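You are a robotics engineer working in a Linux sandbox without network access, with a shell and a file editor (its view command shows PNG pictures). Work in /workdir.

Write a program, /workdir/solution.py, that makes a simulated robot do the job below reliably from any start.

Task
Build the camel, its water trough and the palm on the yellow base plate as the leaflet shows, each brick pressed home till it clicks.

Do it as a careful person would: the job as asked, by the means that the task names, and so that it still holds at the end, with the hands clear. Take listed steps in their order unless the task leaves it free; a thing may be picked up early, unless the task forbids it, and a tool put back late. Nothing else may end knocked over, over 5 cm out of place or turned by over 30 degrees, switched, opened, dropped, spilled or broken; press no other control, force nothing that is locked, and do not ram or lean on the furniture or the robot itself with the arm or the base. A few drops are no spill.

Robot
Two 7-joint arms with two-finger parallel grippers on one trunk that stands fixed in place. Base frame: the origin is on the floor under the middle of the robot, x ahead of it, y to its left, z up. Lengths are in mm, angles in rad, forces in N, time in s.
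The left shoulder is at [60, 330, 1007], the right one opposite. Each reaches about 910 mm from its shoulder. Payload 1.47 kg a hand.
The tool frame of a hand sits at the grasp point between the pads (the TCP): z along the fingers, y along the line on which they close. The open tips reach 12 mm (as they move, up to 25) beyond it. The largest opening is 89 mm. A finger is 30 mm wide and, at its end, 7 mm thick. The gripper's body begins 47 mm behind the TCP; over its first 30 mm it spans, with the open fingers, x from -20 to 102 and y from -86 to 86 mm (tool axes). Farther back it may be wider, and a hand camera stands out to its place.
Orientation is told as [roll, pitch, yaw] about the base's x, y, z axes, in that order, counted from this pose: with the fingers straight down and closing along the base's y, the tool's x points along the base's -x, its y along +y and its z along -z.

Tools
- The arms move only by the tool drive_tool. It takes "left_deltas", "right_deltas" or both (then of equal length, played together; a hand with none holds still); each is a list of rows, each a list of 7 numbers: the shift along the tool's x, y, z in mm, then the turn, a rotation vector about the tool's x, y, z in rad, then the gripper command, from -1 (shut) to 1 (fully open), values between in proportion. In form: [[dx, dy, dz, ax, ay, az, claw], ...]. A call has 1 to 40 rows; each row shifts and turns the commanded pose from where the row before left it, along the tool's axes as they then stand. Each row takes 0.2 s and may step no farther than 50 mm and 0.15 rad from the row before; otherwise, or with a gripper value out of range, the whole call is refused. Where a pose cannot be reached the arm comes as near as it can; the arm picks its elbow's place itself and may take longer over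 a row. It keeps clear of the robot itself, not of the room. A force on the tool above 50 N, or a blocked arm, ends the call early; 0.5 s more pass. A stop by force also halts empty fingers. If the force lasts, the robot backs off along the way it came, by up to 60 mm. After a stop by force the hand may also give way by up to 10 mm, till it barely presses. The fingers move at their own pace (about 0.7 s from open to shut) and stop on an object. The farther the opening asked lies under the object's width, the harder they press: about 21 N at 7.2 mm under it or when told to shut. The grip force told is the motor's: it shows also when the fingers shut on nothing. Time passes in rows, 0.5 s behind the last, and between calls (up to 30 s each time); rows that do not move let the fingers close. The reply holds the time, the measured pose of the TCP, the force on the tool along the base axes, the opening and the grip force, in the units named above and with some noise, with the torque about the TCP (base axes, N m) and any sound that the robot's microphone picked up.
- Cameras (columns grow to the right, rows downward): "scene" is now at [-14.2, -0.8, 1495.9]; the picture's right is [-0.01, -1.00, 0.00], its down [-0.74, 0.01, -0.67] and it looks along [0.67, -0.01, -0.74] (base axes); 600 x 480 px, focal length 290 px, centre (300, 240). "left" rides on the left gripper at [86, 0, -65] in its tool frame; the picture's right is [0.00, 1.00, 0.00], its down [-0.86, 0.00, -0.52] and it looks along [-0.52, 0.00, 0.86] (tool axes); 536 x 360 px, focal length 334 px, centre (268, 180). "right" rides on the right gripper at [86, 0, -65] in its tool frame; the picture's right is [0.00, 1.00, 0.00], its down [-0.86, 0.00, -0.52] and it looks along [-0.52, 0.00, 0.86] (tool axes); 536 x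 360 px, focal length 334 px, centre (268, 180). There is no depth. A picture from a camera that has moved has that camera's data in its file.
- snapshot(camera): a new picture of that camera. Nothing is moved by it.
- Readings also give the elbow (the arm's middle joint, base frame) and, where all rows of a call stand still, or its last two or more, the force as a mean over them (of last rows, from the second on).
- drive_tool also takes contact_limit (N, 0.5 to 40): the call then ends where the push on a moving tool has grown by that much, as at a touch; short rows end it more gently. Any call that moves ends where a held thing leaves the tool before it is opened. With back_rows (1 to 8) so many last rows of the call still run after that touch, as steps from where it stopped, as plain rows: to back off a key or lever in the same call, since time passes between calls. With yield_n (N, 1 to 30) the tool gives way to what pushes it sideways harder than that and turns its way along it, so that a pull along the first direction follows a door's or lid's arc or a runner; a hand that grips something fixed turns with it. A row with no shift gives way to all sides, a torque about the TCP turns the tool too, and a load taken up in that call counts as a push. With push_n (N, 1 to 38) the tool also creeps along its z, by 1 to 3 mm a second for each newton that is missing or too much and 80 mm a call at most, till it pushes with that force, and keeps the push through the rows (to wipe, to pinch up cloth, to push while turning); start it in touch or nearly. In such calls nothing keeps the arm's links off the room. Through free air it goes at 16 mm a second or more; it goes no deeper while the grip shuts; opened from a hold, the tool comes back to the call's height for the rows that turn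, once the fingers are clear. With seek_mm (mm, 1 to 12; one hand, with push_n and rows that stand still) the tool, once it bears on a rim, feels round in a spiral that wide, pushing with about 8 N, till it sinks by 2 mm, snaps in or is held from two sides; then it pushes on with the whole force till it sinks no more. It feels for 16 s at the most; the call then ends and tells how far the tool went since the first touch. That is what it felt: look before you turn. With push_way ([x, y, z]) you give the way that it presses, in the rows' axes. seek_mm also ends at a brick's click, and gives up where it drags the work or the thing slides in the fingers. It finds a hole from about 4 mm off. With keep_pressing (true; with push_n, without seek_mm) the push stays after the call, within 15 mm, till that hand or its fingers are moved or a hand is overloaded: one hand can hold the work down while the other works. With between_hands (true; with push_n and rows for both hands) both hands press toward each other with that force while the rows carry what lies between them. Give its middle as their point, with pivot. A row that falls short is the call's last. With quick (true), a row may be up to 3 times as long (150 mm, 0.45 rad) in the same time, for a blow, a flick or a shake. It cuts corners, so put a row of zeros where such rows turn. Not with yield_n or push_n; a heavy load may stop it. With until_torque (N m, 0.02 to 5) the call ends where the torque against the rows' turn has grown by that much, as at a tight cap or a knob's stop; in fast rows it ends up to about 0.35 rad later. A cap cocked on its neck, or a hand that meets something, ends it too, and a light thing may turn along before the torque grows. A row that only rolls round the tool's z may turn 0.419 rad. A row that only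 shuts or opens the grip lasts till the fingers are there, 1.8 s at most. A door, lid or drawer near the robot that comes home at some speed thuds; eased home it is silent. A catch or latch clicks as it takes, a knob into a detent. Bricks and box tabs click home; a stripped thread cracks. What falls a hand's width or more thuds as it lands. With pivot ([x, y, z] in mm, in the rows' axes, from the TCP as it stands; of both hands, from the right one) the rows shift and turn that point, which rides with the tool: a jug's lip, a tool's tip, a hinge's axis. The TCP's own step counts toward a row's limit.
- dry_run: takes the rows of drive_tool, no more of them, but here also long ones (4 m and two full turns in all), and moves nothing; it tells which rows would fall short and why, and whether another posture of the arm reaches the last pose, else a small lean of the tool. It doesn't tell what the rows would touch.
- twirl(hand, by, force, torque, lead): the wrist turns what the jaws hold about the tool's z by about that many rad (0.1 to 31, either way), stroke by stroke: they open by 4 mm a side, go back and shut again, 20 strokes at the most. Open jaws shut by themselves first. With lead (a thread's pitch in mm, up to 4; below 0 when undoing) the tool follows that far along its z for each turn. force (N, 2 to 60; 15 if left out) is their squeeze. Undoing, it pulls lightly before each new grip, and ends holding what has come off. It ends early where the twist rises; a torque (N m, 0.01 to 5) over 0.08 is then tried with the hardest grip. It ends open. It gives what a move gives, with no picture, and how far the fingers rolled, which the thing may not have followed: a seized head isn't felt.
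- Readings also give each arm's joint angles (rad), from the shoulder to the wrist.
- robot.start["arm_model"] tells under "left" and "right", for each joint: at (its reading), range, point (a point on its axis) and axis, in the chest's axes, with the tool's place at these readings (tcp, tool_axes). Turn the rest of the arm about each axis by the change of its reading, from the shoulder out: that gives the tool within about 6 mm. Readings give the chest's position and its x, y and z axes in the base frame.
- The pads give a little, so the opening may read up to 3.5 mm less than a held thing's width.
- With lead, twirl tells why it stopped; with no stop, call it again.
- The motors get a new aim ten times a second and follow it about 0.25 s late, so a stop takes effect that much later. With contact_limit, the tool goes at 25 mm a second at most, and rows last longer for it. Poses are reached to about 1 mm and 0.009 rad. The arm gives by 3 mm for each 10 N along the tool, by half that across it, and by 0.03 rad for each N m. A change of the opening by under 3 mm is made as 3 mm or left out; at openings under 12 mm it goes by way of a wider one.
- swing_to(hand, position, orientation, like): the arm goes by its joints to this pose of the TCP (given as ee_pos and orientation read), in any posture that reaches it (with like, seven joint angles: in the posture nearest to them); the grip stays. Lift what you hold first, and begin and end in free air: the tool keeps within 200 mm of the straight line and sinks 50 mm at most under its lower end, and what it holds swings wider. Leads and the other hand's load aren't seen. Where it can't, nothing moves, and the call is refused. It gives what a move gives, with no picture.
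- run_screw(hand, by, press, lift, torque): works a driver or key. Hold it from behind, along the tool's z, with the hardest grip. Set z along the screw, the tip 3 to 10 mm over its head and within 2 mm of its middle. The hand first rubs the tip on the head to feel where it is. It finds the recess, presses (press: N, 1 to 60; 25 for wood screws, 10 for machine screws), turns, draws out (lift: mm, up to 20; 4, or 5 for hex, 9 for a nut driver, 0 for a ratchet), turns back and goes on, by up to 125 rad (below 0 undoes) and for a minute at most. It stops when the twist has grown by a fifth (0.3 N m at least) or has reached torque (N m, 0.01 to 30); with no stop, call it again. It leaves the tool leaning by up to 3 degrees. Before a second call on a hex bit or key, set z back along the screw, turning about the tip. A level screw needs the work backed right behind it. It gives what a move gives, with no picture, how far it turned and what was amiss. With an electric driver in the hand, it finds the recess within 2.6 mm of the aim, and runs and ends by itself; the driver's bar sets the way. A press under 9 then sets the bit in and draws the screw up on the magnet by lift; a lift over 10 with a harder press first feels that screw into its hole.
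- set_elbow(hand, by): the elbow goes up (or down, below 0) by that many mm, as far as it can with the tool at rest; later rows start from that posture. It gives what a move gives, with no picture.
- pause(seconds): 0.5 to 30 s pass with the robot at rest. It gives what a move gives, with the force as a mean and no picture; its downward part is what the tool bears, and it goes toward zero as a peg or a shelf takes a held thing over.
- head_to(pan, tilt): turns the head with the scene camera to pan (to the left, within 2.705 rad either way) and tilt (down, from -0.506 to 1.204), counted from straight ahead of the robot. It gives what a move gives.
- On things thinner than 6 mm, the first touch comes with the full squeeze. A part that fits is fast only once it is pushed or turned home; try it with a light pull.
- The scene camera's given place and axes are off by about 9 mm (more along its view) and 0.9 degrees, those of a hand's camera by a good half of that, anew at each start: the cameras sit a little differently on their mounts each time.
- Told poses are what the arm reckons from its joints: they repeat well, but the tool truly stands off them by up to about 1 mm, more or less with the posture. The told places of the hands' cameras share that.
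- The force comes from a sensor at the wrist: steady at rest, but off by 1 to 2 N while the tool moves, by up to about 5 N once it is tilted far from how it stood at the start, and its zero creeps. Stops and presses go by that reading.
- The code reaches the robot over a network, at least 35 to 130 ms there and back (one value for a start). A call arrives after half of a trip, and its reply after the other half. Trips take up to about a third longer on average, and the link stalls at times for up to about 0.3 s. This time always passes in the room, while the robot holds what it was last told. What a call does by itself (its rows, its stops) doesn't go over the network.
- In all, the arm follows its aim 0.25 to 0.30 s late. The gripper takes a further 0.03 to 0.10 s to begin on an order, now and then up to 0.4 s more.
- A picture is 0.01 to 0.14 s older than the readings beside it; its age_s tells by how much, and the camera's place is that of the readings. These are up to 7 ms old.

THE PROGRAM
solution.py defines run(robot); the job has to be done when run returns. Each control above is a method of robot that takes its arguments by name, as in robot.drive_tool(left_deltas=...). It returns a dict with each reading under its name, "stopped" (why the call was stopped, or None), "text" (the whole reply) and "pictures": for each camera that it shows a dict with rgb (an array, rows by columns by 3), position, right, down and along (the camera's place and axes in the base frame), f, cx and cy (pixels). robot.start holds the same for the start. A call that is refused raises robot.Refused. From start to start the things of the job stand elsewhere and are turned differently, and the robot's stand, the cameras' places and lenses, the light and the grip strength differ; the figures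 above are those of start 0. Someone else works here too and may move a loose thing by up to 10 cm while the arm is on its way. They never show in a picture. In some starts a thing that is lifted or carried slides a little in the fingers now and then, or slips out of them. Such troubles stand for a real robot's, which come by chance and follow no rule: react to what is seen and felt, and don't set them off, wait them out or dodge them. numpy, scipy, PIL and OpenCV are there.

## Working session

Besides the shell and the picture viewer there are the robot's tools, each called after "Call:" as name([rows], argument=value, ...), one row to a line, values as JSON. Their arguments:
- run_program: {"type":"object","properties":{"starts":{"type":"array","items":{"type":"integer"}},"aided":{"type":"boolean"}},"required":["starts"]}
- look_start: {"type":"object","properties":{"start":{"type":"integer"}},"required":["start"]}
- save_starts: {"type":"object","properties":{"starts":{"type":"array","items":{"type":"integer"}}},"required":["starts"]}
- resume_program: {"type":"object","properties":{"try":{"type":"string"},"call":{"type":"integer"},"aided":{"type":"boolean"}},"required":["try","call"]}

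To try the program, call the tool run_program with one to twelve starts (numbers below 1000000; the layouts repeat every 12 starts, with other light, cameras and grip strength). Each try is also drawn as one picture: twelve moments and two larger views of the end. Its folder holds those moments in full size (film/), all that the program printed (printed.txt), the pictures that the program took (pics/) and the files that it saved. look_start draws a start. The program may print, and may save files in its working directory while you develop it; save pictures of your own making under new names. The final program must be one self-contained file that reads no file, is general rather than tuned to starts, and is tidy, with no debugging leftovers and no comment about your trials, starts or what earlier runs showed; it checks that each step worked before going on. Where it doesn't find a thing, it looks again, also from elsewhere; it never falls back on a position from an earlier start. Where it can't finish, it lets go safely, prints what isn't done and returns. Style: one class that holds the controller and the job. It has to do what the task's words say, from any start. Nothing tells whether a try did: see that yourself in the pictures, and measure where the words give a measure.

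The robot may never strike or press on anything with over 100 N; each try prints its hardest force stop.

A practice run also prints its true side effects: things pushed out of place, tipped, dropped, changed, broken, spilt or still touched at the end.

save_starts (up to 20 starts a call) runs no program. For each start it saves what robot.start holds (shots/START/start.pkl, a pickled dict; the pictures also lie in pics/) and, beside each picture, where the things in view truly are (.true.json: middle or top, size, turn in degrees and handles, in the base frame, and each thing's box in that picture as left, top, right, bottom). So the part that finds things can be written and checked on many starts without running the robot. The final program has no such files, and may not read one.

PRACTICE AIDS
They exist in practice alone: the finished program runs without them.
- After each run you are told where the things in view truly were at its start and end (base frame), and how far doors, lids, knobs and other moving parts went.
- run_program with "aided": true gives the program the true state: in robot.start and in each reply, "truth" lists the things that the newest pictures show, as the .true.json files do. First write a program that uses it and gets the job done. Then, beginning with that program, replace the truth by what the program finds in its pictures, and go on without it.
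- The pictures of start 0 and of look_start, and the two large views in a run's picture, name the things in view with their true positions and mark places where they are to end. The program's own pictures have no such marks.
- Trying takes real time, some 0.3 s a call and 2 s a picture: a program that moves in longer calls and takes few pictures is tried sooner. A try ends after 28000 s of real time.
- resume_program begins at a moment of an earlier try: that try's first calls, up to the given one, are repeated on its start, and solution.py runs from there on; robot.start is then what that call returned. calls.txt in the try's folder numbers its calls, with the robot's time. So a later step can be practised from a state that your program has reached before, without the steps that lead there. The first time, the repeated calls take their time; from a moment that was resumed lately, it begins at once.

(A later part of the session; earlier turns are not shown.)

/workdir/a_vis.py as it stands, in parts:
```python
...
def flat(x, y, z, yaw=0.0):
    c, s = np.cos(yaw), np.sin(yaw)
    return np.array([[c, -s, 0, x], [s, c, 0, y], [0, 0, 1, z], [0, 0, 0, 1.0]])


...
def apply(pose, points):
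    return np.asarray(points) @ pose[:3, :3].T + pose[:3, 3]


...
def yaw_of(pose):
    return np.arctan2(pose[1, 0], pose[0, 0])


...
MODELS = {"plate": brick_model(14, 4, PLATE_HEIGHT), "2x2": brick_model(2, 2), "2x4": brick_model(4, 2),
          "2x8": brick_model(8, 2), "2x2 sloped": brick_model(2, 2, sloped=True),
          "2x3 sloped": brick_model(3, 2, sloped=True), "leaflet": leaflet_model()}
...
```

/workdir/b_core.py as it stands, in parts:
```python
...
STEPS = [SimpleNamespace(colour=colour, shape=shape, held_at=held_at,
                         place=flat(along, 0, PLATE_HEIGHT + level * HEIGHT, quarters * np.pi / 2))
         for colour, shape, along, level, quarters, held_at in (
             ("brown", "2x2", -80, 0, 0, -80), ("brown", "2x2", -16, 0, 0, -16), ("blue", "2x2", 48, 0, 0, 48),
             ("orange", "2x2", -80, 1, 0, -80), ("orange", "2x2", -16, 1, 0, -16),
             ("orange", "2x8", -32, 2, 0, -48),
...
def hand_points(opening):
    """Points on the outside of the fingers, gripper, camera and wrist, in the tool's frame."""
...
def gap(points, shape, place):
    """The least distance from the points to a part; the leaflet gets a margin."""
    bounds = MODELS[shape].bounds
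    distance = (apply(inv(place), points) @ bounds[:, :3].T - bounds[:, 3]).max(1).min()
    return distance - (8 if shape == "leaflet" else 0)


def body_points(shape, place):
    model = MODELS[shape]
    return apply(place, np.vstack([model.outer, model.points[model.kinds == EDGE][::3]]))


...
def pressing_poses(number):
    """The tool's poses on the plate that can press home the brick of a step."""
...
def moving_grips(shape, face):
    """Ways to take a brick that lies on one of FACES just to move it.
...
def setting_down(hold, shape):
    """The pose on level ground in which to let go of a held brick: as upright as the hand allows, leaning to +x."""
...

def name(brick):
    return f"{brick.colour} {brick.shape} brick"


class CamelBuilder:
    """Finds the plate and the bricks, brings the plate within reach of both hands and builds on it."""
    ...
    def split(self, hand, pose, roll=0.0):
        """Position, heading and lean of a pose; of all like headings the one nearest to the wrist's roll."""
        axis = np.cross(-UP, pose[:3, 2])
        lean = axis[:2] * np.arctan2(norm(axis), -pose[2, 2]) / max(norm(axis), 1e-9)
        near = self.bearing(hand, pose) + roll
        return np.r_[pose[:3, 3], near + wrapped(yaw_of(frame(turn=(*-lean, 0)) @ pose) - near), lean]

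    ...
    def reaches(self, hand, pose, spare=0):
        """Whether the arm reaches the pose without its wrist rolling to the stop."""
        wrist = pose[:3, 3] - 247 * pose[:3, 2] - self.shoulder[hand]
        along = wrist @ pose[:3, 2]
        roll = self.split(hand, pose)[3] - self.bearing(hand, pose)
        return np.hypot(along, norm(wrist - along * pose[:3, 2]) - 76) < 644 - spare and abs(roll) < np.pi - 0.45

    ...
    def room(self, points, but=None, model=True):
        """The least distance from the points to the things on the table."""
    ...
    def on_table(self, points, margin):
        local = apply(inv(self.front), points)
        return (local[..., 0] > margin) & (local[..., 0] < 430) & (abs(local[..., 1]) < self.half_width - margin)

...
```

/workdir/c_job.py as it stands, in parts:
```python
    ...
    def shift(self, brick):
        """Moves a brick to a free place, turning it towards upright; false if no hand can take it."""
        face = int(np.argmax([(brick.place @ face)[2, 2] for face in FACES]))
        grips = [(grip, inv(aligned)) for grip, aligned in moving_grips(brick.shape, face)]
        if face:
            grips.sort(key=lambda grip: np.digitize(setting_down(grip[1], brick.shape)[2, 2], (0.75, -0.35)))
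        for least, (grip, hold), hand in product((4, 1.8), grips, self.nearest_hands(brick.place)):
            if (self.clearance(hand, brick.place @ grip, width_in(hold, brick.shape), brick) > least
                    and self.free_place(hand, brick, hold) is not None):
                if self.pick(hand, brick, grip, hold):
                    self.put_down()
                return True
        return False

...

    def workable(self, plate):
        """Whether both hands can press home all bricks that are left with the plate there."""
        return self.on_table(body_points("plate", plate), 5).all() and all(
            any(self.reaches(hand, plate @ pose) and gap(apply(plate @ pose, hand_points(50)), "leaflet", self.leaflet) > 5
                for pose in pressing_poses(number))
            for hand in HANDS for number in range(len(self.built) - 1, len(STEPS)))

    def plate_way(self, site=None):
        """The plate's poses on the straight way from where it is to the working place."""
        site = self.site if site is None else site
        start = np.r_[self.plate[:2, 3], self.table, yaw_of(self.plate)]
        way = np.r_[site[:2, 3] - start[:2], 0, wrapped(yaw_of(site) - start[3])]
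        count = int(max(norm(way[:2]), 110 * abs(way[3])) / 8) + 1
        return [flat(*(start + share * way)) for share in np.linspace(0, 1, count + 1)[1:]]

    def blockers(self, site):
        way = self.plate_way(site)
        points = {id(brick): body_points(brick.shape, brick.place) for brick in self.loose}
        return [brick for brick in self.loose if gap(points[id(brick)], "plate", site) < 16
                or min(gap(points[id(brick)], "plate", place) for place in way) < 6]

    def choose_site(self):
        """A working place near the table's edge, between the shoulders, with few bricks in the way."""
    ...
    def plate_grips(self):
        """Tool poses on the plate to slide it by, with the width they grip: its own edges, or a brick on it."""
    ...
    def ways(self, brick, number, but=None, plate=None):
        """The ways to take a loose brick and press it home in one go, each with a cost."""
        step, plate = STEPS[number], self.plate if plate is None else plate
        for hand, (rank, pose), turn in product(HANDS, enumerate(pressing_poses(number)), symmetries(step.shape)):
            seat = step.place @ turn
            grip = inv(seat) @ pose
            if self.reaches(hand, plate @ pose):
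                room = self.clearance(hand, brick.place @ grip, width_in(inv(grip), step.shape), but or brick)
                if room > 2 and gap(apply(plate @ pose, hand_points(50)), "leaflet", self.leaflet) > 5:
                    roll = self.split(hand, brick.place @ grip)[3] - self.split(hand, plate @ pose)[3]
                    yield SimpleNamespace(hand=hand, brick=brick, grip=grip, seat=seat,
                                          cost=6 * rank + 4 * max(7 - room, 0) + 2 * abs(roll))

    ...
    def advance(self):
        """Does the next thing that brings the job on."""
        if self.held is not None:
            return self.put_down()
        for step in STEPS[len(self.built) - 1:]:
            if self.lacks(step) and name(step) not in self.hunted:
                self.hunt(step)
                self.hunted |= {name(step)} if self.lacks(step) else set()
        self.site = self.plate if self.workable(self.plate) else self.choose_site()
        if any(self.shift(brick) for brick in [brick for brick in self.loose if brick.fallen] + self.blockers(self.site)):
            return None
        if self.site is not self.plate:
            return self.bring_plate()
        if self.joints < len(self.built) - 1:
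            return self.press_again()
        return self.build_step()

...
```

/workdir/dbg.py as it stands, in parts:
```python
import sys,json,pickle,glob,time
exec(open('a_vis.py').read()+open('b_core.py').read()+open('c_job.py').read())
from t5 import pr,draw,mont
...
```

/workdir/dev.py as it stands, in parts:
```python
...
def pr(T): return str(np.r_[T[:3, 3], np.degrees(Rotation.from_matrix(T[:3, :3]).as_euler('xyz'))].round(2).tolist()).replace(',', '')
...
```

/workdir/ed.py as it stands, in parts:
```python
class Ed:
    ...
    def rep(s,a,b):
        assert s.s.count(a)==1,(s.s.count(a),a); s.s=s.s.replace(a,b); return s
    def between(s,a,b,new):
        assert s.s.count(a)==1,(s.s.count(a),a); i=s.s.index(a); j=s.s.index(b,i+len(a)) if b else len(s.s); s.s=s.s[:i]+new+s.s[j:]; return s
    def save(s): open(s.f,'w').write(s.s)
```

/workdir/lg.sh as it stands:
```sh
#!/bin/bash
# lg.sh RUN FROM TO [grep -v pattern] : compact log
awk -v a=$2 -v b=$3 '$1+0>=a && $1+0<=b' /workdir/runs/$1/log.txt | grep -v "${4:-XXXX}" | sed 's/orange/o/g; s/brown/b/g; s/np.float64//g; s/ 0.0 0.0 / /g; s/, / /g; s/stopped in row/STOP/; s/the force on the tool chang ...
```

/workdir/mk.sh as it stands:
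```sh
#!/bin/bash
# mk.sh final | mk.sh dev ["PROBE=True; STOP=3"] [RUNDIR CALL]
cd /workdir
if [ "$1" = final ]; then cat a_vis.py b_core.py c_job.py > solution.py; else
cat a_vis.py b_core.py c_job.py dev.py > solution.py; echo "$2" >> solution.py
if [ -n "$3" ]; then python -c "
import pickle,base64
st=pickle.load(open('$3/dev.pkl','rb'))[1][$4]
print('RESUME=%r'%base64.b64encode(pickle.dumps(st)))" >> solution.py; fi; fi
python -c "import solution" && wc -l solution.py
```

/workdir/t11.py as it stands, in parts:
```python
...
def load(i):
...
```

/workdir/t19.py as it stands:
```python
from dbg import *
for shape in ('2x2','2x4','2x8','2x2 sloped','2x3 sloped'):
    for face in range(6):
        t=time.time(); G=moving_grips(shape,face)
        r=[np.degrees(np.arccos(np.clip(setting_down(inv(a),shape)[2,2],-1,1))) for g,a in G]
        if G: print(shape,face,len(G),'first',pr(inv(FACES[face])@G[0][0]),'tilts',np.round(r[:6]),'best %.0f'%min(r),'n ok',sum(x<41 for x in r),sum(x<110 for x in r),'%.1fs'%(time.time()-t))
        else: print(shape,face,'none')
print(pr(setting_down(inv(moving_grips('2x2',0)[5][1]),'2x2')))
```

```bash
cd /workdir && cat > x4.py <<'E'
from ed import Ed
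b=Ed('b_core.py')
b.rep('''def name(brick):''','''def tips_upwards(lying, shape):
    """Whether a brick that is let go leaning to +x falls towards upright."""
    points = apply(lying, MODELS[shape].outer)
    return points[points[:, 2] < 0.2, 0].min() > apply(lying, MODELS[shape].corners)[:, 0].mean() + 3


def name(brick):''')
b.save()
c=Ed('c_job.py')
c.rep("grips.sort(key=lambda grip: np.digitize(setting_down(grip[1], brick.shape)[2, 2], (0.75, -0.35)))","grips.sort(key=lambda grip: not tips_upwards(setting_down(grip[1], brick.shape), brick.shape))")
c.rep('''        if any(self.shift(brick) for brick in [brick for brick in self.loose if brick.fallen] + self.blockers(self.site)):
''','''        fallen = [brick for brick in self.loose if brick.fallen]
        if any(self.shift(brick) for brick in fallen + self.blockers(self.site)):
''')
c.between('    def workable(','    def plate_way(','''    def can_press(self, hand, pose):
        return self.reaches(hand, pose) and gap(apply(pose, hand_points(50)), "leaflet", self.leaflet) > 5

    def workable(self, plate):
        """Whether both hands can press home all bricks that are left with the plate there."""
        return self.on_table(body_points("plate", plate), 5).all() and all(
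            any(self.can_press(hand, plate @ pose) for pose in pressing_poses(number))
            for hand in HANDS for number in range(len(self.built) - 1, len(STEPS)))

''')
c.rep('''            if self.reaches(hand, plate @ pose):
                room''','''            if self.can_press(hand, plate @ pose):
                room''')
c.rep(''' and gap(apply(plate @ pose, hand_points(50)), "leaflet", self.leaflet) > 5:
                    roll''',''':
                    roll''')
c.save()
E
python x4.py; cat > t20.py <<'E'
from dbg import *
import copy
rng=np.random.default_rng(0)
for run in sorted(glob.glob('runs/014_start*'))+['runs/013_start5']:
    st=pickle.load(open(run+'/dev.pkl','rb'))[1]; st=st[min(st)]
    c=CamelBuilder(Fake)
    for k,v in copy.deepcopy(st).items(): setattr(c,k,v)
    p0=c.plate; bad=[]; n=0
    for _ in range(60):
        a=rng.uniform(0,2*np.pi); r=rng.uniform(50,100)
        c.plate=flat(r*np.cos(a),r*np.sin(a),0)@p0@flat(0,0,0,rng.uniform(-.45,.45))
        pts=body_points('plate',c.plate)
        if c.room(pts,model=False)<0 or not c.on_table(pts,0).all(): continue
        if np.sin(yaw_of(c.plate))>0: c.plate=c.plate@flat(0,0,0,np.pi)
        n+=1; keep=c.loose
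        c.site=c.choose_site(); bl=c.blockers(c.site); c.loose=[b for b in keep if not any(b is o for o in bl)]
        ok=any(all(c.reaches(h,pl@g) and c.room(apply(pl@g,hand_points(o)),model=False)>3 for pl in [c.plate]+c.plate_way()) for (g,w,o),h in product(c.plate_grips(),HANDS))
        c.loose=keep
        if not ok: bad.append(pr(c.plate)[[0,1,5]])
    print(run[5:],pr(p0)[[0,1,5]],'leaf',pr(c.leaflet)[[0,1,5]],n,len(bad),bad[:3])
E
python t20.py; python - <<'E'
exec(open('/workdir/t19.py').read().split('\n')[0])
for shape in ('2x2','2x4','2x8','2x2 sloped','2x3 sloped'):
    print(shape,[sum(tips_upwards(setting_down(inv(a),shape),shape) for g,a in moving_grips(shape,f)) for f in range(1,6)])
E
```

```text
014_start0 [ 702.5  -20.1 -112.7] leaf [822.4 102.9  -6.5] 18 0 []
014_start1 [729.4  19.9 -96.8] leaf [873.7  27.9  -0.3] 35 2 [array([818.4,  16.5, -97.6]), array([785.2,  47.7, -93. ])]
014_start2 [ 717.5  -11.  -122. ] leaf [900.1  71.   -4.9] 31 0 []
014_start3 [ 676.9  -28.1 -100.3] leaf [987.6 -51.3  -4.8] 44 0 []
014_start4 [ 717.5  -37.2 -101.8] leaf [972.9 -10.5  -0. ] 40 0 []
014_start6 [ 682.3   25.5 -120.7] leaf [929.5  93.9  13.5] 40 0 []
014_start7 [712.4  13.4 -88. ] leaf [896.   38.4  14. ] 28 2 [array([806.9,  14.6, -96.5]), array([788.7,  34.2, -91.9])]
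014_start8 [689.4   1.3 -97.1] leaf [839.2 132.6  -3.1] 31 0 []
013_start5 [684.   20.7 -55.2] leaf [884.7 -87.5  13.1] 33 0 []
2x2 [np.int64(36), np.int64(132), np.int64(132), np.int64(132), np.int64(132)]
2x4 [np.int64(36), np.int64(132), np.int64(132), np.int64(168), np.int64(168)]
2x8 [np.int64(60), np.int64(252), np.int64(252), np.int64(168), np.int64(168)]
2x2 sloped [np.int64(42), np.int64(9), np.int64(9), np.int64(54), np.int64(54)]
2x3 sloped [np.int64(19), np.int64(9), np.int64(9), np.int64(72), np.int64(72)]
```

```bash
cd /workdir && ./mk.sh dev "DROP=0.7; STOP=5"
```

```text
1769 solution.py
```

Call:
run_program(starts=[2,5,6,9], aided=true)

```text
start 2: the program ran to its end; ended at 809 s after 421 calls; force stops 0; side effects: none; picture: runs/015_start2/film.png
truly, at the start (base frame, mm): yellow base plate middle [717.0, -10.0, 745.0], turned -122.0 degrees; brown two-by-two brick middle [651.0, -199.0, 752.0], turned 73.0 degrees; brown two-by-two brick middle [716.0, -377.0, 752.0], turned -67.0 degrees; blue two-by-two brick middle [570.0, -95.0, 752.0], turned -126.0 degrees; orange two-by-two brick middle [718.0, 232.0, 752.0], turned -76.0 degrees; orange two-by-two brick middle [736.0, -288.0, 752.0], turned 82.0 degrees; orange two-by-eight brick middle [773.0, 227.0, 752.0], turned -88.0 degrees; orange two-by-two sloped brick middle [732.0, -217.0, 752.0], turned -73.0 degrees; red two-by-two brick middle [590.0, 353.0, 752.0], turned 94.0 degrees; orange two-by-two sloped brick middle [658.0, 229.0, 752.0], turned 95.0 degrees; orange two-by-two brick middle [551.0, -208.0, 752.0], turned -70.0 degrees; white two-by-two brick middle [667.0, -307.0, 752.0], turned -90.0 degrees; orange two-by-two brick middle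 [643.0, 360.0, 752.0], turned -105.0 degrees; orange two-by-three sloped brick middle [572.0, -452.0, 752.0], turned -104.0 degrees; brown two-by-two brick middle [666.0, 289.0, 752.0], turned 86.0 degrees; brown two-by-two brick middle [588.0, -365.0, 752.0], turned -104.0 degrees
truly, at the end (base frame, mm): yellow base plate middle [600.0, 12.0, 745.0], turned -91.0 degrees; brown two-by-two brick middle [651.0, -199.0, 752.0], turned 73.0 degrees; brown two-by-two brick middle [716.0, -377.0, 752.0], turned -67.0 degrees; blue two-by-two brick middle [710.0, -100.0, 752.0], turned -161.0 degrees; orange two-by-two brick middle [718.0, 232.0, 752.0], turned -76.0 degrees; orange two-by-two brick middle [736.0, -288.0, 752.0], turned 82.0 degrees; orange two-by-eight brick middle [773.0, 227.0, 752.0], turned -88.0 degrees; orange two-by-two sloped brick middle [732.0, -217.0, 752.0], turned -73.0 degrees; red two-by-two brick middle [590.0, 353.0, 752.0], turned 94.0 degrees; orange two-by-two sloped brick middle [658.0, 229.0, 752.0], turned 95.0 degrees; orange two-by-two brick middle [549.0, -209.0, 752.0], turned -77.0 degrees; white two-by-two brick middle [667.0, -307.0, 752.0], turned -90.0 degrees; orange two-by-two brick middle [643.0, 360.0, 752.0], turned -105.0 degrees; orange two-by-three sloped brick middle [572.0, -452.0, 752.0], turned -104.0 degrees; brown two-by-two brick middle [601.0, 28.0, 758.0], turned 89.0 degrees; brown two-by-two brick middle [588.0, -365.0, 752.0], turned -104.0 degrees
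Looking again, because the blue 2x2 brick has slipped out of the right hand.
Looking again, because the brown 2x2 brick has slipped out of the left hand.
Looking again, because the blue 2x2 brick has slipped out of the right hand.
Not finished, because the blue 2x2 brick can't be put in place. Bricks not built in: blue 2x2 brick, orange 2x2 brick, orange 2x2 brick, orange 2x8 brick, orange 2x2 sloped brick, red 2x2 brick, orange 2x2 sloped brick, white 2x2 brick, orange 2x2 brick, orange 2x2 brick, orange 2x3 sloped brick, brown 2x2 brick, brown 2x2 brick, brown 2x2 brick, brown 2x2 brick, green 2x4 brick, green 2x4 brick, green 2x2 brick.
built 2 calls 421 clock 809.4 cpu 251

start 5: the program ran to its end; ended at 616 s after 352 calls; force stops 0; side effects: none; picture: runs/015_start5/film.png
truly, at the start (base frame, mm): yellow base plate middle [684.0, 22.0, 745.0], turned -55.0 degrees; brown two-by-two brick middle [717.0, -146.0, 752.0], turned 80.0 degrees; brown two-by-two brick middle [641.0, -211.0, 752.0], turned -69.0 degrees; blue two-by-two brick middle [577.0, -125.0, 752.0], turned -93.0 degrees; orange two-by-two brick middle [719.0, 259.0, 752.0], turned -79.0 degrees; orange two-by-two brick middle [742.0, -272.0, 752.0], turned 97.0 degrees; orange two-by-eight brick middle [653.0, 233.0, 752.0], turned -96.0 degrees; orange two-by-two sloped brick middle [697.0, -216.0, 752.0], turned -83.0 degrees; red two-by-two brick middle [601.0, 340.0, 752.0], turned 83.0 degrees; orange two-by-two sloped brick middle [596.0, 271.0, 752.0], turned 77.0 degrees; orange two-by-two brick middle [651.0, -279.0, 752.0], turned -101.0 degrees; white two-by-two brick middle [702.0, -436.0, 752.0], turned -107.0 degrees; orange two-by-two brick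 middle [647.0, 444.0, 752.0], turned -101.0 degrees; orange two-by-three sloped brick middle [584.0, -399.0, 752.0], turned -69.0 degrees; brown two-by-two brick middle [783.0, 222.0, 752.0], turned 71.0 degrees; brown two-by-two brick middle [641.0, -334.0, 752.0], turned -71.0 degrees
truly, at the end (base frame, mm): yellow base plate middle [599.0, 30.0, 745.0], turned -90.0 degrees; brown two-by-two brick middle [599.0, 110.0, 758.0], turned 90.0 degrees; brown two-by-two brick middle [641.0, -211.0, 752.0], turned -69.0 degrees; blue two-by-two brick middle [598.0, -18.0, 758.0], turned -90.0 degrees; orange two-by-two brick middle [719.0, 259.0, 752.0], turned -79.0 degrees; orange two-by-two brick middle [714.0, 327.0, 752.0], turned -173.0 degrees; orange two-by-eight brick middle [653.0, 233.0, 752.0], turned -96.0 degrees; orange two-by-two sloped brick middle [697.0, -216.0, 752.0], turned -83.0 degrees; red two-by-two brick middle [601.0, 340.0, 752.0], turned 83.0 degrees; orange two-by-two sloped brick middle [596.0, 271.0, 752.0], turned 77.0 degrees; orange two-by-two brick middle [599.0, 110.0, 777.0], turned -90.0 degrees; white two-by-two brick middle [702.0, -436.0, 752.0], turned -107.0 degrees; orange two-by-two brick middle [647.0, 444.0, 752.0], turned -101.0 degrees; orange two-by-three sloped brick middle [584.0, -399.0, 752.0], turned -69.0 degrees; brown two-by-two brick middle [783.0, 222.0, 752.0], turned 71.0 degrees; brown two-by-two brick middle [641.0, -334.0, 752.0], turned -71.0 degrees
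Looking again, because the brown 2x2 brick has slipped out of the right hand.
Looking again, because the blue 2x2 brick has slipped out of the left hand.
Looking again, because the orange 2x2 brick has slipped out of the right hand.
Looking again, because the orange 2x2 brick has slipped out of the right hand.
V(4.12.0) /io/opencv/modules/imgproc/src/imgwarp.cpp:1713: error: (-215:Assertion failed) dst.cols < SHRT_MAX && dst.rows < SHRT_MAX && src.cols < SHRT_MAX && src.rows < SHRT_MAX in function 'remap'


built 4 calls 352 clock 616.0 cpu 103

start 6: the program ran to its end; ended at 1317 s after 718 calls; force stops 0; side effects: none; picture: runs/015_start6/film.png
truly, at the start (base frame, mm): yellow base plate middle [682.0, 25.0, 745.0], turned -121.0 degrees; brown two-by-two brick middle [766.0, -192.0, 752.0], turned 99.0 degrees; brown two-by-two brick middle [643.0, -336.0, 752.0], turned -90.0 degrees; blue two-by-two brick middle [639.0, -216.0, 752.0], turned -97.0 degrees; orange two-by-two brick middle [764.0, 198.0, 752.0], turned -92.0 degrees; orange two-by-two brick middle [701.0, -258.0, 752.0], turned 128.0 degrees; orange two-by-eight brick middle [643.0, 226.0, 752.0], turned -82.0 degrees; orange two-by-two sloped brick middle [622.0, -154.0, 752.0], turned -53.0 degrees; red two-by-two brick middle [697.0, 383.0, 752.0], turned 88.0 degrees; orange two-by-two sloped brick middle [635.0, 340.0, 752.0], turned 74.0 degrees; orange two-by-two brick middle [564.0, -211.0, 752.0], turned -77.0 degrees; white two-by-two brick middle [639.0, -397.0, 752.0], turned -78.0 degrees; orange two-by-two brick middle [643.0, 442.0, 752.0], turned -78.0 degrees; orange two-by-three sloped brick middle [554.0, -406.0, 752.0], turned -95.0 degrees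; brown two-by-two brick middle [710.0, 296.0, 752.0], turned 103.0 degrees; brown two-by-two brick middle [579.0, -316.0, 752.0], turned -84.0 degrees
truly, at the end (base frame, mm): yellow base plate middle [602.0, 15.0, 745.0], turned -91.0 degrees; brown two-by-two brick middle [766.0, -192.0, 752.0], turned 99.0 degrees; brown two-by-two brick middle [602.0, 31.0, 758.0], turned -91.0 degrees; blue two-by-two brick middle [601.0, -33.0, 758.0], turned -1.0 degrees; orange two-by-two brick middle [603.0, 95.0, 777.0], turned -91.0 degrees; orange two-by-two brick middle [701.0, -258.0, 752.0], turned 128.0 degrees; orange two-by-eight brick middle [643.0, 226.0, 752.0], turned -82.0 degrees; orange two-by-two sloped brick middle [622.0, -154.0, 752.0], turned -53.0 degrees; red two-by-two brick middle [697.0, 383.0, 752.0], turned 88.0 degrees; orange two-by-two sloped brick middle [635.0, 340.0, 752.0], turned 74.0 degrees; orange two-by-two brick middle [737.0, 88.0, 752.0], turned 71.0 degrees; white two-by-two brick middle [639.0, -397.0, 752.0], turned -78.0 degrees; orange two-by-two brick middle [561.0, 277.0, 752.0], turned 83.0 degrees; orange two-by-three sloped brick middle [554.0, -406.0, 752.0], turned -95.0 degrees; brown two-by-two brick middle [710.0, 296.0, 752.0], turned 103.0 degrees; brown two-by-two brick middle [603.0, 95.0, 758.0], turned -91.0 degrees
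Looking again, because the brown 2x2 brick has slipped out of the right hand.
Looking again, because the blue 2x2 brick has slipped out of the right hand.
solution.py:1741: UserWarning: Gimbal lock detected. Setting third angle to zero since it is not possible to uniquely determine all angles.
  s.robot.log('>', n, *[fmt(x) for x in a]); s.robot.depth += 1
Looking again, because the orange 2x2 brick has slipped out of the right hand.
Looking again, because the orange 2x2 brick has slipped out of the left hand.
Not finished, because the orange 2x2 brick can't be put in place. Bricks not built in: orange 2x2 brick, orange 2x8 brick, orange 2x2 sloped brick, red 2x2 brick, orange 2x2 sloped brick, white 2x2 brick, orange 2x2 brick, orange 2x2 brick, orange 2x3 sloped brick, brown 2x2 brick, brown 2x2 brick, brown 2x2 brick, brown 2x2 brick, green 2x4 brick, green 2x4 brick, green 2x2 brick.
built 4 calls 717 clock 1316.7 cpu 332

start 9: the program ran to its end; ended at 158 s after 75 calls; force stops 0; side effects: none; picture: runs/015_start9/film.png
truly, at the start (base frame, mm): yellow base plate middle [688.0, -26.0, 745.0], turned -111.0 degrees; brown two-by-two brick middle [774.0, -199.0, 752.0], turned 93.0 degrees; brown two-by-two brick middle [652.0, -318.0, 752.0], turned -98.0 degrees; blue two-by-two brick middle [571.0, -99.0, 752.0], turned -96.0 degrees; orange two-by-two brick middle [730.0, 147.0, 752.0], turned -66.0 degrees; orange two-by-two brick middle [710.0, -261.0, 752.0], turned 103.0 degrees; orange two-by-eight brick middle [653.0, 307.0, 752.0], turned -91.0 degrees; orange two-by-two sloped brick middle [808.0, -110.0, 752.0], turned -108.0 degrees; red two-by-two brick middle [575.0, 336.0, 752.0], turned 95.0 degrees; orange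 two-by-two sloped brick middle [551.0, 282.0, 752.0], turned 81.0 degrees; orange two-by-two brick middle [603.0, -187.0, 752.0], turned -125.0 degrees; white two-by-two brick middle [638.0, -374.0, 752.0], turned -92.0 degrees; orange two-by-two brick middle [670.0, 414.0, 752.0], turned -104.0 degrees; orange two-by-three sloped brick middle [701.0, -424.0, 752.0], turned -73.0 degrees; brown two-by-two brick middle [645.0, 195.0, 752.0], turned 120.0 degrees; brown two-by-two brick middle [714.0, -357.0, 752.0], turned -93.0 degrees
truly, at the end (base frame, mm): yellow base plate middle [747.0, -60.0, 745.0], turned -110.0 degrees; brown two-by-two brick middle [774.0, -199.0, 752.0], turned 93.0 degrees; brown two-by-two brick middle [652.0, -318.0, 752.0], turned -98.0 degrees; blue two-by-two brick middle [571.0, -99.0, 752.0], turned -96.0 degrees; orange two-by-two brick middle [730.0, 147.0, 752.0], turned -66.0 degrees; orange two-by-two brick middle [710.0, -261.0, 752.0], turned 103.0 degrees; orange two-by-eight brick middle [653.0, 307.0, 752.0], turned -91.0 degrees; orange two-by-two sloped brick middle [808.0, -110.0, 752.0], turned -108.0 degrees; red two-by-two brick middle [575.0, 336.0, 752.0], turned 95.0 degrees; orange two-by-two sloped brick middle [551.0, 282.0, 752.0], turned 81.0 degrees; orange two-by-two brick middle [603.0, -187.0, 752.0], turned -125.0 degrees; white two-by-two brick middle [638.0, -374.0, 752.0], turned -92.0 degrees; orange two-by-two brick middle [670.0, 414.0, 752.0], turned -104.0 degrees; orange two-by-three sloped brick middle [701.0, -424.0, 752.0], turned -73.0 degrees; brown two-by-two brick middle [645.0, 195.0, 752.0], turned 120.0 degrees; brown two-by-two brick middle [714.0, -357.0, 752.0], turned -93.0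 degrees
Not finished, because the left camera can't be calibrated on the plate. Bricks not built in: brown 2x2 brick, brown 2x2 brick, blue 2x2 brick, orange 2x2 brick, orange 2x2 brick, orange 2x8 brick, orange 2x2 sloped brick, red 2x2 brick, orange 2x2 sloped brick, white 2x2 brick, orange 2x2 brick, orange 2x2 brick, orange 2x3 sloped brick, brown 2x2 brick, brown 2x2 brick, brown 2x2 brick, brown 2x2 brick, green 2x4 brick, green 2x4 brick, green 2x2 brick.
built 0 calls 75 clock 157.7 cpu 25
```

```bash
cd /workdir && python sm.py 015 | cut -c1-900; ./lg.sh 015_start9 0 100 XXX 120 | cut -c1-120 | sed 's/ J \[.*//' | tail -32
```

```text
start2 t 802.5 step 3  | 0: swing | 1: S drop@70 seekT bring drop@99 seekT | 3: LINEF@178 pd drop@180 strayT S seekT S LINEF@238 pd LOSE@244 seekT LINEF@265 pd LOSE@271 seekT LINEF@292 pd LINEF@310 pd LOSE@310 strayT S seekT S LINEF@368 pd LOSE@371 seekT LINEF@389 pd LOSE@392 seekT LINEF@410 pd LOSE@413 seekT
 34 78.0 > calibrate left
 38 87.5 LOOK left [688.4 91.8 962.1 180.0 15.01 89.99]
 38 87.5 > spot_model <view> (0 -12 12)
 38 87.5 < spot_model True
 39 91.7 . l 5 [690.6 -21.9 846.2] F [0.1 0.0 -0.5] M [0.0 0.01 -0.01] w 88.8 g 0.0 OUT OF REACH
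 40 92.5 . l 2 [689.1 -26.8 839.7] F [-0.2 -0.3 -0.5] M [0.04 -0.04 -0.01] w 88.8 g 0.0 OUT OF REACH
 41 93.4 . l 2 [688.9 -26.9 838.0] F [-0.2 -0.2 -0.5] M [0.02 -0.04 0.0] w 88.8 g 0.1 OUT OF REACH
 43 105.1 . l 26 [687.5 -23.6 838.4] F [0.0 -0.5 0.1] M [0.05 -0.02 -0.01] w 88.8 g 0.1 OUT OF REACH
 44 106.1 . l 2 [686.9 -24.7 837.9] F [0.1 0.2 -0.5] M [-0.02 0.0 0.0] w 88.8 g 0.1 OUT OF REACH
 45 107.0 . l 2 [686.6 -25.9 836.5] F [-0.3 -0.2 -0.3] M [0.02 -0.05 0.0] w 88.8 g 0.0 OUT OF REACH
 45 107.0 TRAVEL FAILED left [690.42 -34.31 833.92 180.0 0.0 104.96] at [686.6 -25.9 836.5 179.83 -0.11 102.31] [0.52 1.
 46 108.8 . l 12 [685.9 -28.6 835.4] F [0.1 -0.2 -0.1] M [0.04 0.0 0.0] w 88.8 g 0.2 OUT OF REACH
 47 110.4 . l 8 [686.4 -29.7 833.8] F [-0.2 -0.2 -0.7] M [0.02 -0.04 0.0] w 88.8 g 0.2 OUT OF REACH
 48 111.5 . l 5 [686.2 -30.9 834.0] F [-0.2 0.1 -0.6] M [-0.02 -0.04 0.0] w 88.8 g 0.0 OUT OF REACH
 50 119.4 . l 15 [687.6 -24.4 837.3] F [-0.2 -0.1 -0.7] M [0.03 -0.03 -0.01] w 88.8 g 0.1 OUT OF REACH
 51 120.3 . l 2 [686.5 -25.2 836.4] F [-0.4 -0.1 -0.5] M [0.02 -0.07 0.0] w 88.8 g 0.1 OUT OF REACH
 52 121.1 . l 2 [686.6 -25.0 836.4] F [-0.4 -0.1 -0.5] M [0.01 -0.07 0.0] w 88.8 g 0.0 OUT OF REACH
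 52 121.1 TRAVEL FAILED left [690.42 -34.31 833.92 180.0 0.0 14.96] at [686.6 -25.0 836.4 -179.83 -0.23 13.38] [0.51 1.3
 53 122.8 . l 13 [685.7 -27.6 834.8] F [-0.1 -0.2 -0.1] M [0.02 -0.02 -0.01] w 88.8 g 0.0 OUT OF REACH
 54 124.4 . l 9 [686.6 -30.0 834.9] F [-0.2 -0.1 -0.6] M [0.0 -0.04 0.0] w 88.8 g 0.0 OUT OF REACH
 55 125.5 . l 5 [686.2 -30.2 833.5] F [0.2 -0.1 -0.3] M [0.02 0.02 0.0] w 88.8 g 0.0 OUT OF REACH
 57 132.8 . l 14 [687.3 -24.0 836.2] F [-0.3 -0.4 -0.5] M [0.06 -0.06 0.0] w 88.8 g 0.1 OUT OF REACH
 58 133.6 . l 2 [687.2 -25.6 836.1] F [0.2 -0.1 -0.6] M [0.01 0.02 0.0] w 88.8 g 0.1 OUT OF REACH
 59 134.5 . l 2 [687.4 -25.6 836.4] F [0.1 -0.2 -0.6] M [0.02 0.0 0.0] w 88.8 g 0.0 OUT OF REACH
 59 134.5 TRAVEL FAILED left [690.42 -34.31 833.92 180.0 0.0 -75.04] at [687.4 -25.6 836.4 -179.94 -0.11 -75.32] [0.504 
 60 136.1 . l 13 [685.8 -28.5 835.2] F [-0.2 -0.4 -0.5] M [0.05 -0.03 -0.01] w 88.8 g 0.0 OUT OF REACH
 61 137.6 . l 9 [686.5 -29.6 834.2] F [0.1 -0.2 -0.8] M [0.03 0.01 0.0] w 88.8 g 0.1 OUT OF REACH
 62 138.7 . l 5 [686.1 -30.6 833.9] F [-0.1 -0.1 -0.4] M [0.01 -0.03 0.0] w 88.8 g 0.1 OUT OF REACH
 64 146.1 . l 14 [687.8 -23.9 836.5] F [-0.1 0.0 -0.8] M [-0.01 -0.02 0.0] w 88.8 g 0.1 OUT OF REACH
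 65 147.4 . l 2 [687.3 -24.3 835.7] F [-0.3 -0.2 -0.6] M [0.03 -0.06 0.0] w 88.8 g 0.1 OUT OF REACH
 66 148.2 . l 2 [687.4 -25.6 835.1] F [-0.1 0.0 -0.6] M [0.0 -0.03 0.0] w 88.8 g 0.1 OUT OF REACH
 66 148.2 TRAVEL FAILED left [690.42 -34.31 833.92 -180.0 0.0 -165.04] at [687.4 -25.6 835.1 179.94 0.29 -164.24] [0.504Traceback (most recent call last):
  File "/workdir/sm.py", line 8, in <module>
    if 'ADVANCE' in l: step=int(w[5])
                            ~~~^^^^^^
ValueError: invalid literal for int() with base 10: "step',"
```

```bash
cd /workdir && sed -i "s/if 'ADVANCE' in l:/if '== ADVANCE' in l and w[5].isdigit():/" sm.py && python sm.py 015 | cut -c1-700 | tail -3;  ./lg.sh 015_start2 94 182 "REL\|let_go\|LOOK\|cpu" 170 | head -60
```

```text
start5 t 616.0 step 5  | 0: swing | 1: bring drop@81 strayT S | 3: drop@179 swing strayT S | 4: drop@248 seekT S | 5: drop@307 seekT S LINEF@341 pd pd LOSE@344 seekT CRASH
start6 t 1314.1 step 5  | 0: swing | 1: bring | 2: drop@111 strayT S | 3: swing drop@181 strayT S seekT | 4: drop@252 swing strayT S strayF SURVEY@291 SURVEY@300 seekT LINEF@328 pd LOSE@328 strayT S LOSE@349 strayT S seekT | 5: drop@416 strayF SURVEY@429 SURVEY@438 strayT SURVEY@458 SURVEY@468 sh PICKF@481 SURVEY@481 strayT S seekT TRAVELF@532 LINEF@532 pd TRAVELF@554 LINEF@554 pd TRAVELF@576 LINEF@576 pd TRAVELF@599 LINEF@599 pd TRAVELF@621 LINEF@621 pd TRAVELF@643 LINEF@643 pd TRAVELF@665 LINEF@665 pd TRAVELF@687 LINEF@687 pd TRAVELF@709 LINEF@709 pd
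start9 t 148.2 step 0  | 0: swing TRAVELF@45 TRAVELF@52 TRAVELF@59 TRAVELF@66
 97 196.6 < pick True
 97 196.6 > line_up left way(left <b 2x2 [580.95 194.67 740.16 33.98]> grip[0.0 0.0 33.0 180.0 0.0 -90.0] cost 1)
 99 199.8 DEVDROP b 2x2 brick [593.77 160.27 813.45 7.08 -11.54 20.07]
 101 202.8 > let_down
 103 205.4 > hunt <b 2x2 [580.95 194.67 740.16 33.98]> ([593.88 159.98 813.39])
 103 205.4 > seek <b 2x2 [580.95 194.67 740.16 33.98]> [593.88 159.98 813.39]
 106 211.7 model True [600.27 12.98 740.22 -0.0 0.04 -90.45] q 0.65
 106 211.7 table 21 new ['<b 2x2 [595.99 164.85 740.16 22.67]>'] gone [] 1.2s
 106 211.7 < seek True
 106 211.7 > pick left <b 2x2 [595.99 164.85 740.16 22.67]> [0.0 0.0 33.0 180.0 0.0 -90.0] [0.0 -0.0 33.0 180.0 0.0 -90.0]
 114 227.4 < pick True
 114 227.4 > line_up left way(left <b 2x2 [596.01 165.13 740.16 22.91]> grip[0.0 0.0 33.0 180.0 0.0 -90.0] cost 1)
 117 229.9 hold True [-1.44 -0.38 33.92] change [-1.12 -0.42 1.29 -0.07 0.06 0.06] q 0.72
 117 229.9 model True [600.72 13.33 740.08 -0.02 -0.04 -90.41] q 0.85
 120 232.9 hold True [-1.45 -0.25 33.81] change [0.04 0.11 -0.11 -0.04 -0.1 0.07] q 0.76
 120 232.9 model True [600.48 13.57 740.16 -0.01 -0.03 -90.36] q 0.85
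 120 232.9 < line_up True
 120 232.9 > press left [600.67 92.6 779.9 -179.89 -0.07 -90.23]
 132 243.9 < press True sunk 3.0 level -0.4
 134 246.5 > standing_proud left <b 2x2 [600.9 93.71 745.69 -0.19 -0.29 -0.4]> [-80.0 0.0 6.4 90.0]
 136 247.5 model True [600.44 12.34 739.99 -0.01 -0.07 -90.46] q 0.74
 136 247.5 < standing_proud -0.31
 136 247.5 > pick left <b 2x2 [666.23 287.78 740.16 85.82]> [0.0 0.0 33.0 180.0 0.0 180.0] [0.0 -0.0 33.0 180.0 0.0 180.0]
 139 251.8 table 20 new [] gone [] 4.9s
 144 262.9 < pick True
 144 262.9 > line_up left way(left <b 2x2 [666.63 288.53 740.16 85.88]> grip[0.0 0.0 33.0 180.0 0.0 180.0] cost 0)
 147 266.4 hold True [-2.46 -0.47 33.75] change [-1.55 -0.53 0.92 -0.1 -0.23 0.08] q 0.70
 147 266.4 model True [600.54 12.36 740.06 -0.01 -0.1 -90.46] q 0.84
 150 269.9 hold True [-1.99 -0.28 33.7 ] change [0.31 0.2 -0.06 0.0 0.29 0.04] q 0.67
 150 269.9 model True [600.4 12.54 739.93 -0.0 -0.17 -90.47] q 0.83
 150 269.9 < line_up True
 150 269.9 > press left [600.19 27.07 779.57 -179.9 -0.12 -90.35]
 162 280.7 < press True sunk 3.3 level -0.3
 164 283.4 > standing_proud left <b 2x2 [599.83 29.22 745.99 0.21 0.35 89.26]> [-16.0 0.0 6.4 180.0]
 166 284.5 model True [600.14 12.0 740.08 -0.01 -0.11 -90.86] q 0.74
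 166 284.5 < standing_proud -0.04
 166 284.5 > pick right <blue 2x2 [604.55 -217.29 740.16 46.52]> [0.0 0.0 33.0 180.0 0.0 180.0] [0.0 -0.0 33.0 180.0 0.0 180.0]
 170 292.7 table 19 new [] gone [] 2.6s
 175 302.4 < pick True
 175 302.4 > line_up right way(right <blue 2x2 [606.26 -213.27 740.16 48.7]> grip[0.0 0.0 33.0 180.0 0.0 180.0] cost 5)
 178 305.4 hold False [-1.05 -0. 32.24] change [0.0 0.0 0.0 0.0] q 0.31
 178 305.4 < line_up False
 178 305.4 > put_down
 180 309.4 DEVDROP blue 2x2 brick [615.69 -47.13 814.85 4.53 -16.9 87.03]
 182 312.4 > let_down
```

```bash
cd /workdir && ls && wc -l a_vis.py b_core.py c_job.py dev.py && cat mk.sh
```

```text
a_vis.py
b_core.py
base.py
c_job.py
ctl0.py
dbg.py
dev.py
dv.py
e1.py
e2.py
e3.py
e4.py
e5.py
e6.py
ed.py
lg.sh
m0.py
mk.sh
mont.py
pics
plot.py
pp.sh
probe.py
runs
sh.py
shots
sm.py
solution.py
start0
t1.py
t10.py
t11.py
t12.py
t13.py
t14.py
t15.py
t16.py
t17.py
t18.py
t19.py
t2.py
t20.py
t2b.py
t3.py
t4.py
t5.py
t6.py
t7.py
t8.py
t9.py
tmp
v1
vis.py
x1.py
x2.py
x3.py
x4.py
  437 a_vis.py
  738 b_core.py
  482 c_job.py
  111 dev.py
 1768 total
#!/bin/bash
# mk.sh final | mk.sh dev ["PROBE=True; STOP=3"] [RUNDIR CALL]
cd /workdir
if [ "$1" = final ]; then cat a_vis.py b_core.py c_job.py > solution.py; else
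cat a_vis.py b_core.py c_job.py dev.py > solution.py; echo "$2" >> solution.py
if [ -n "$3" ]; then python -c "
import pickle,base64
st=pickle.load(open('$3/dev.pkl','rb'))[1][$4]
print('RESUME=%r'%base64.b64encode(pickle.dumps(st)))" >> solution.py; fi; fi
python -c "import solution" && wc -l solution.py
```

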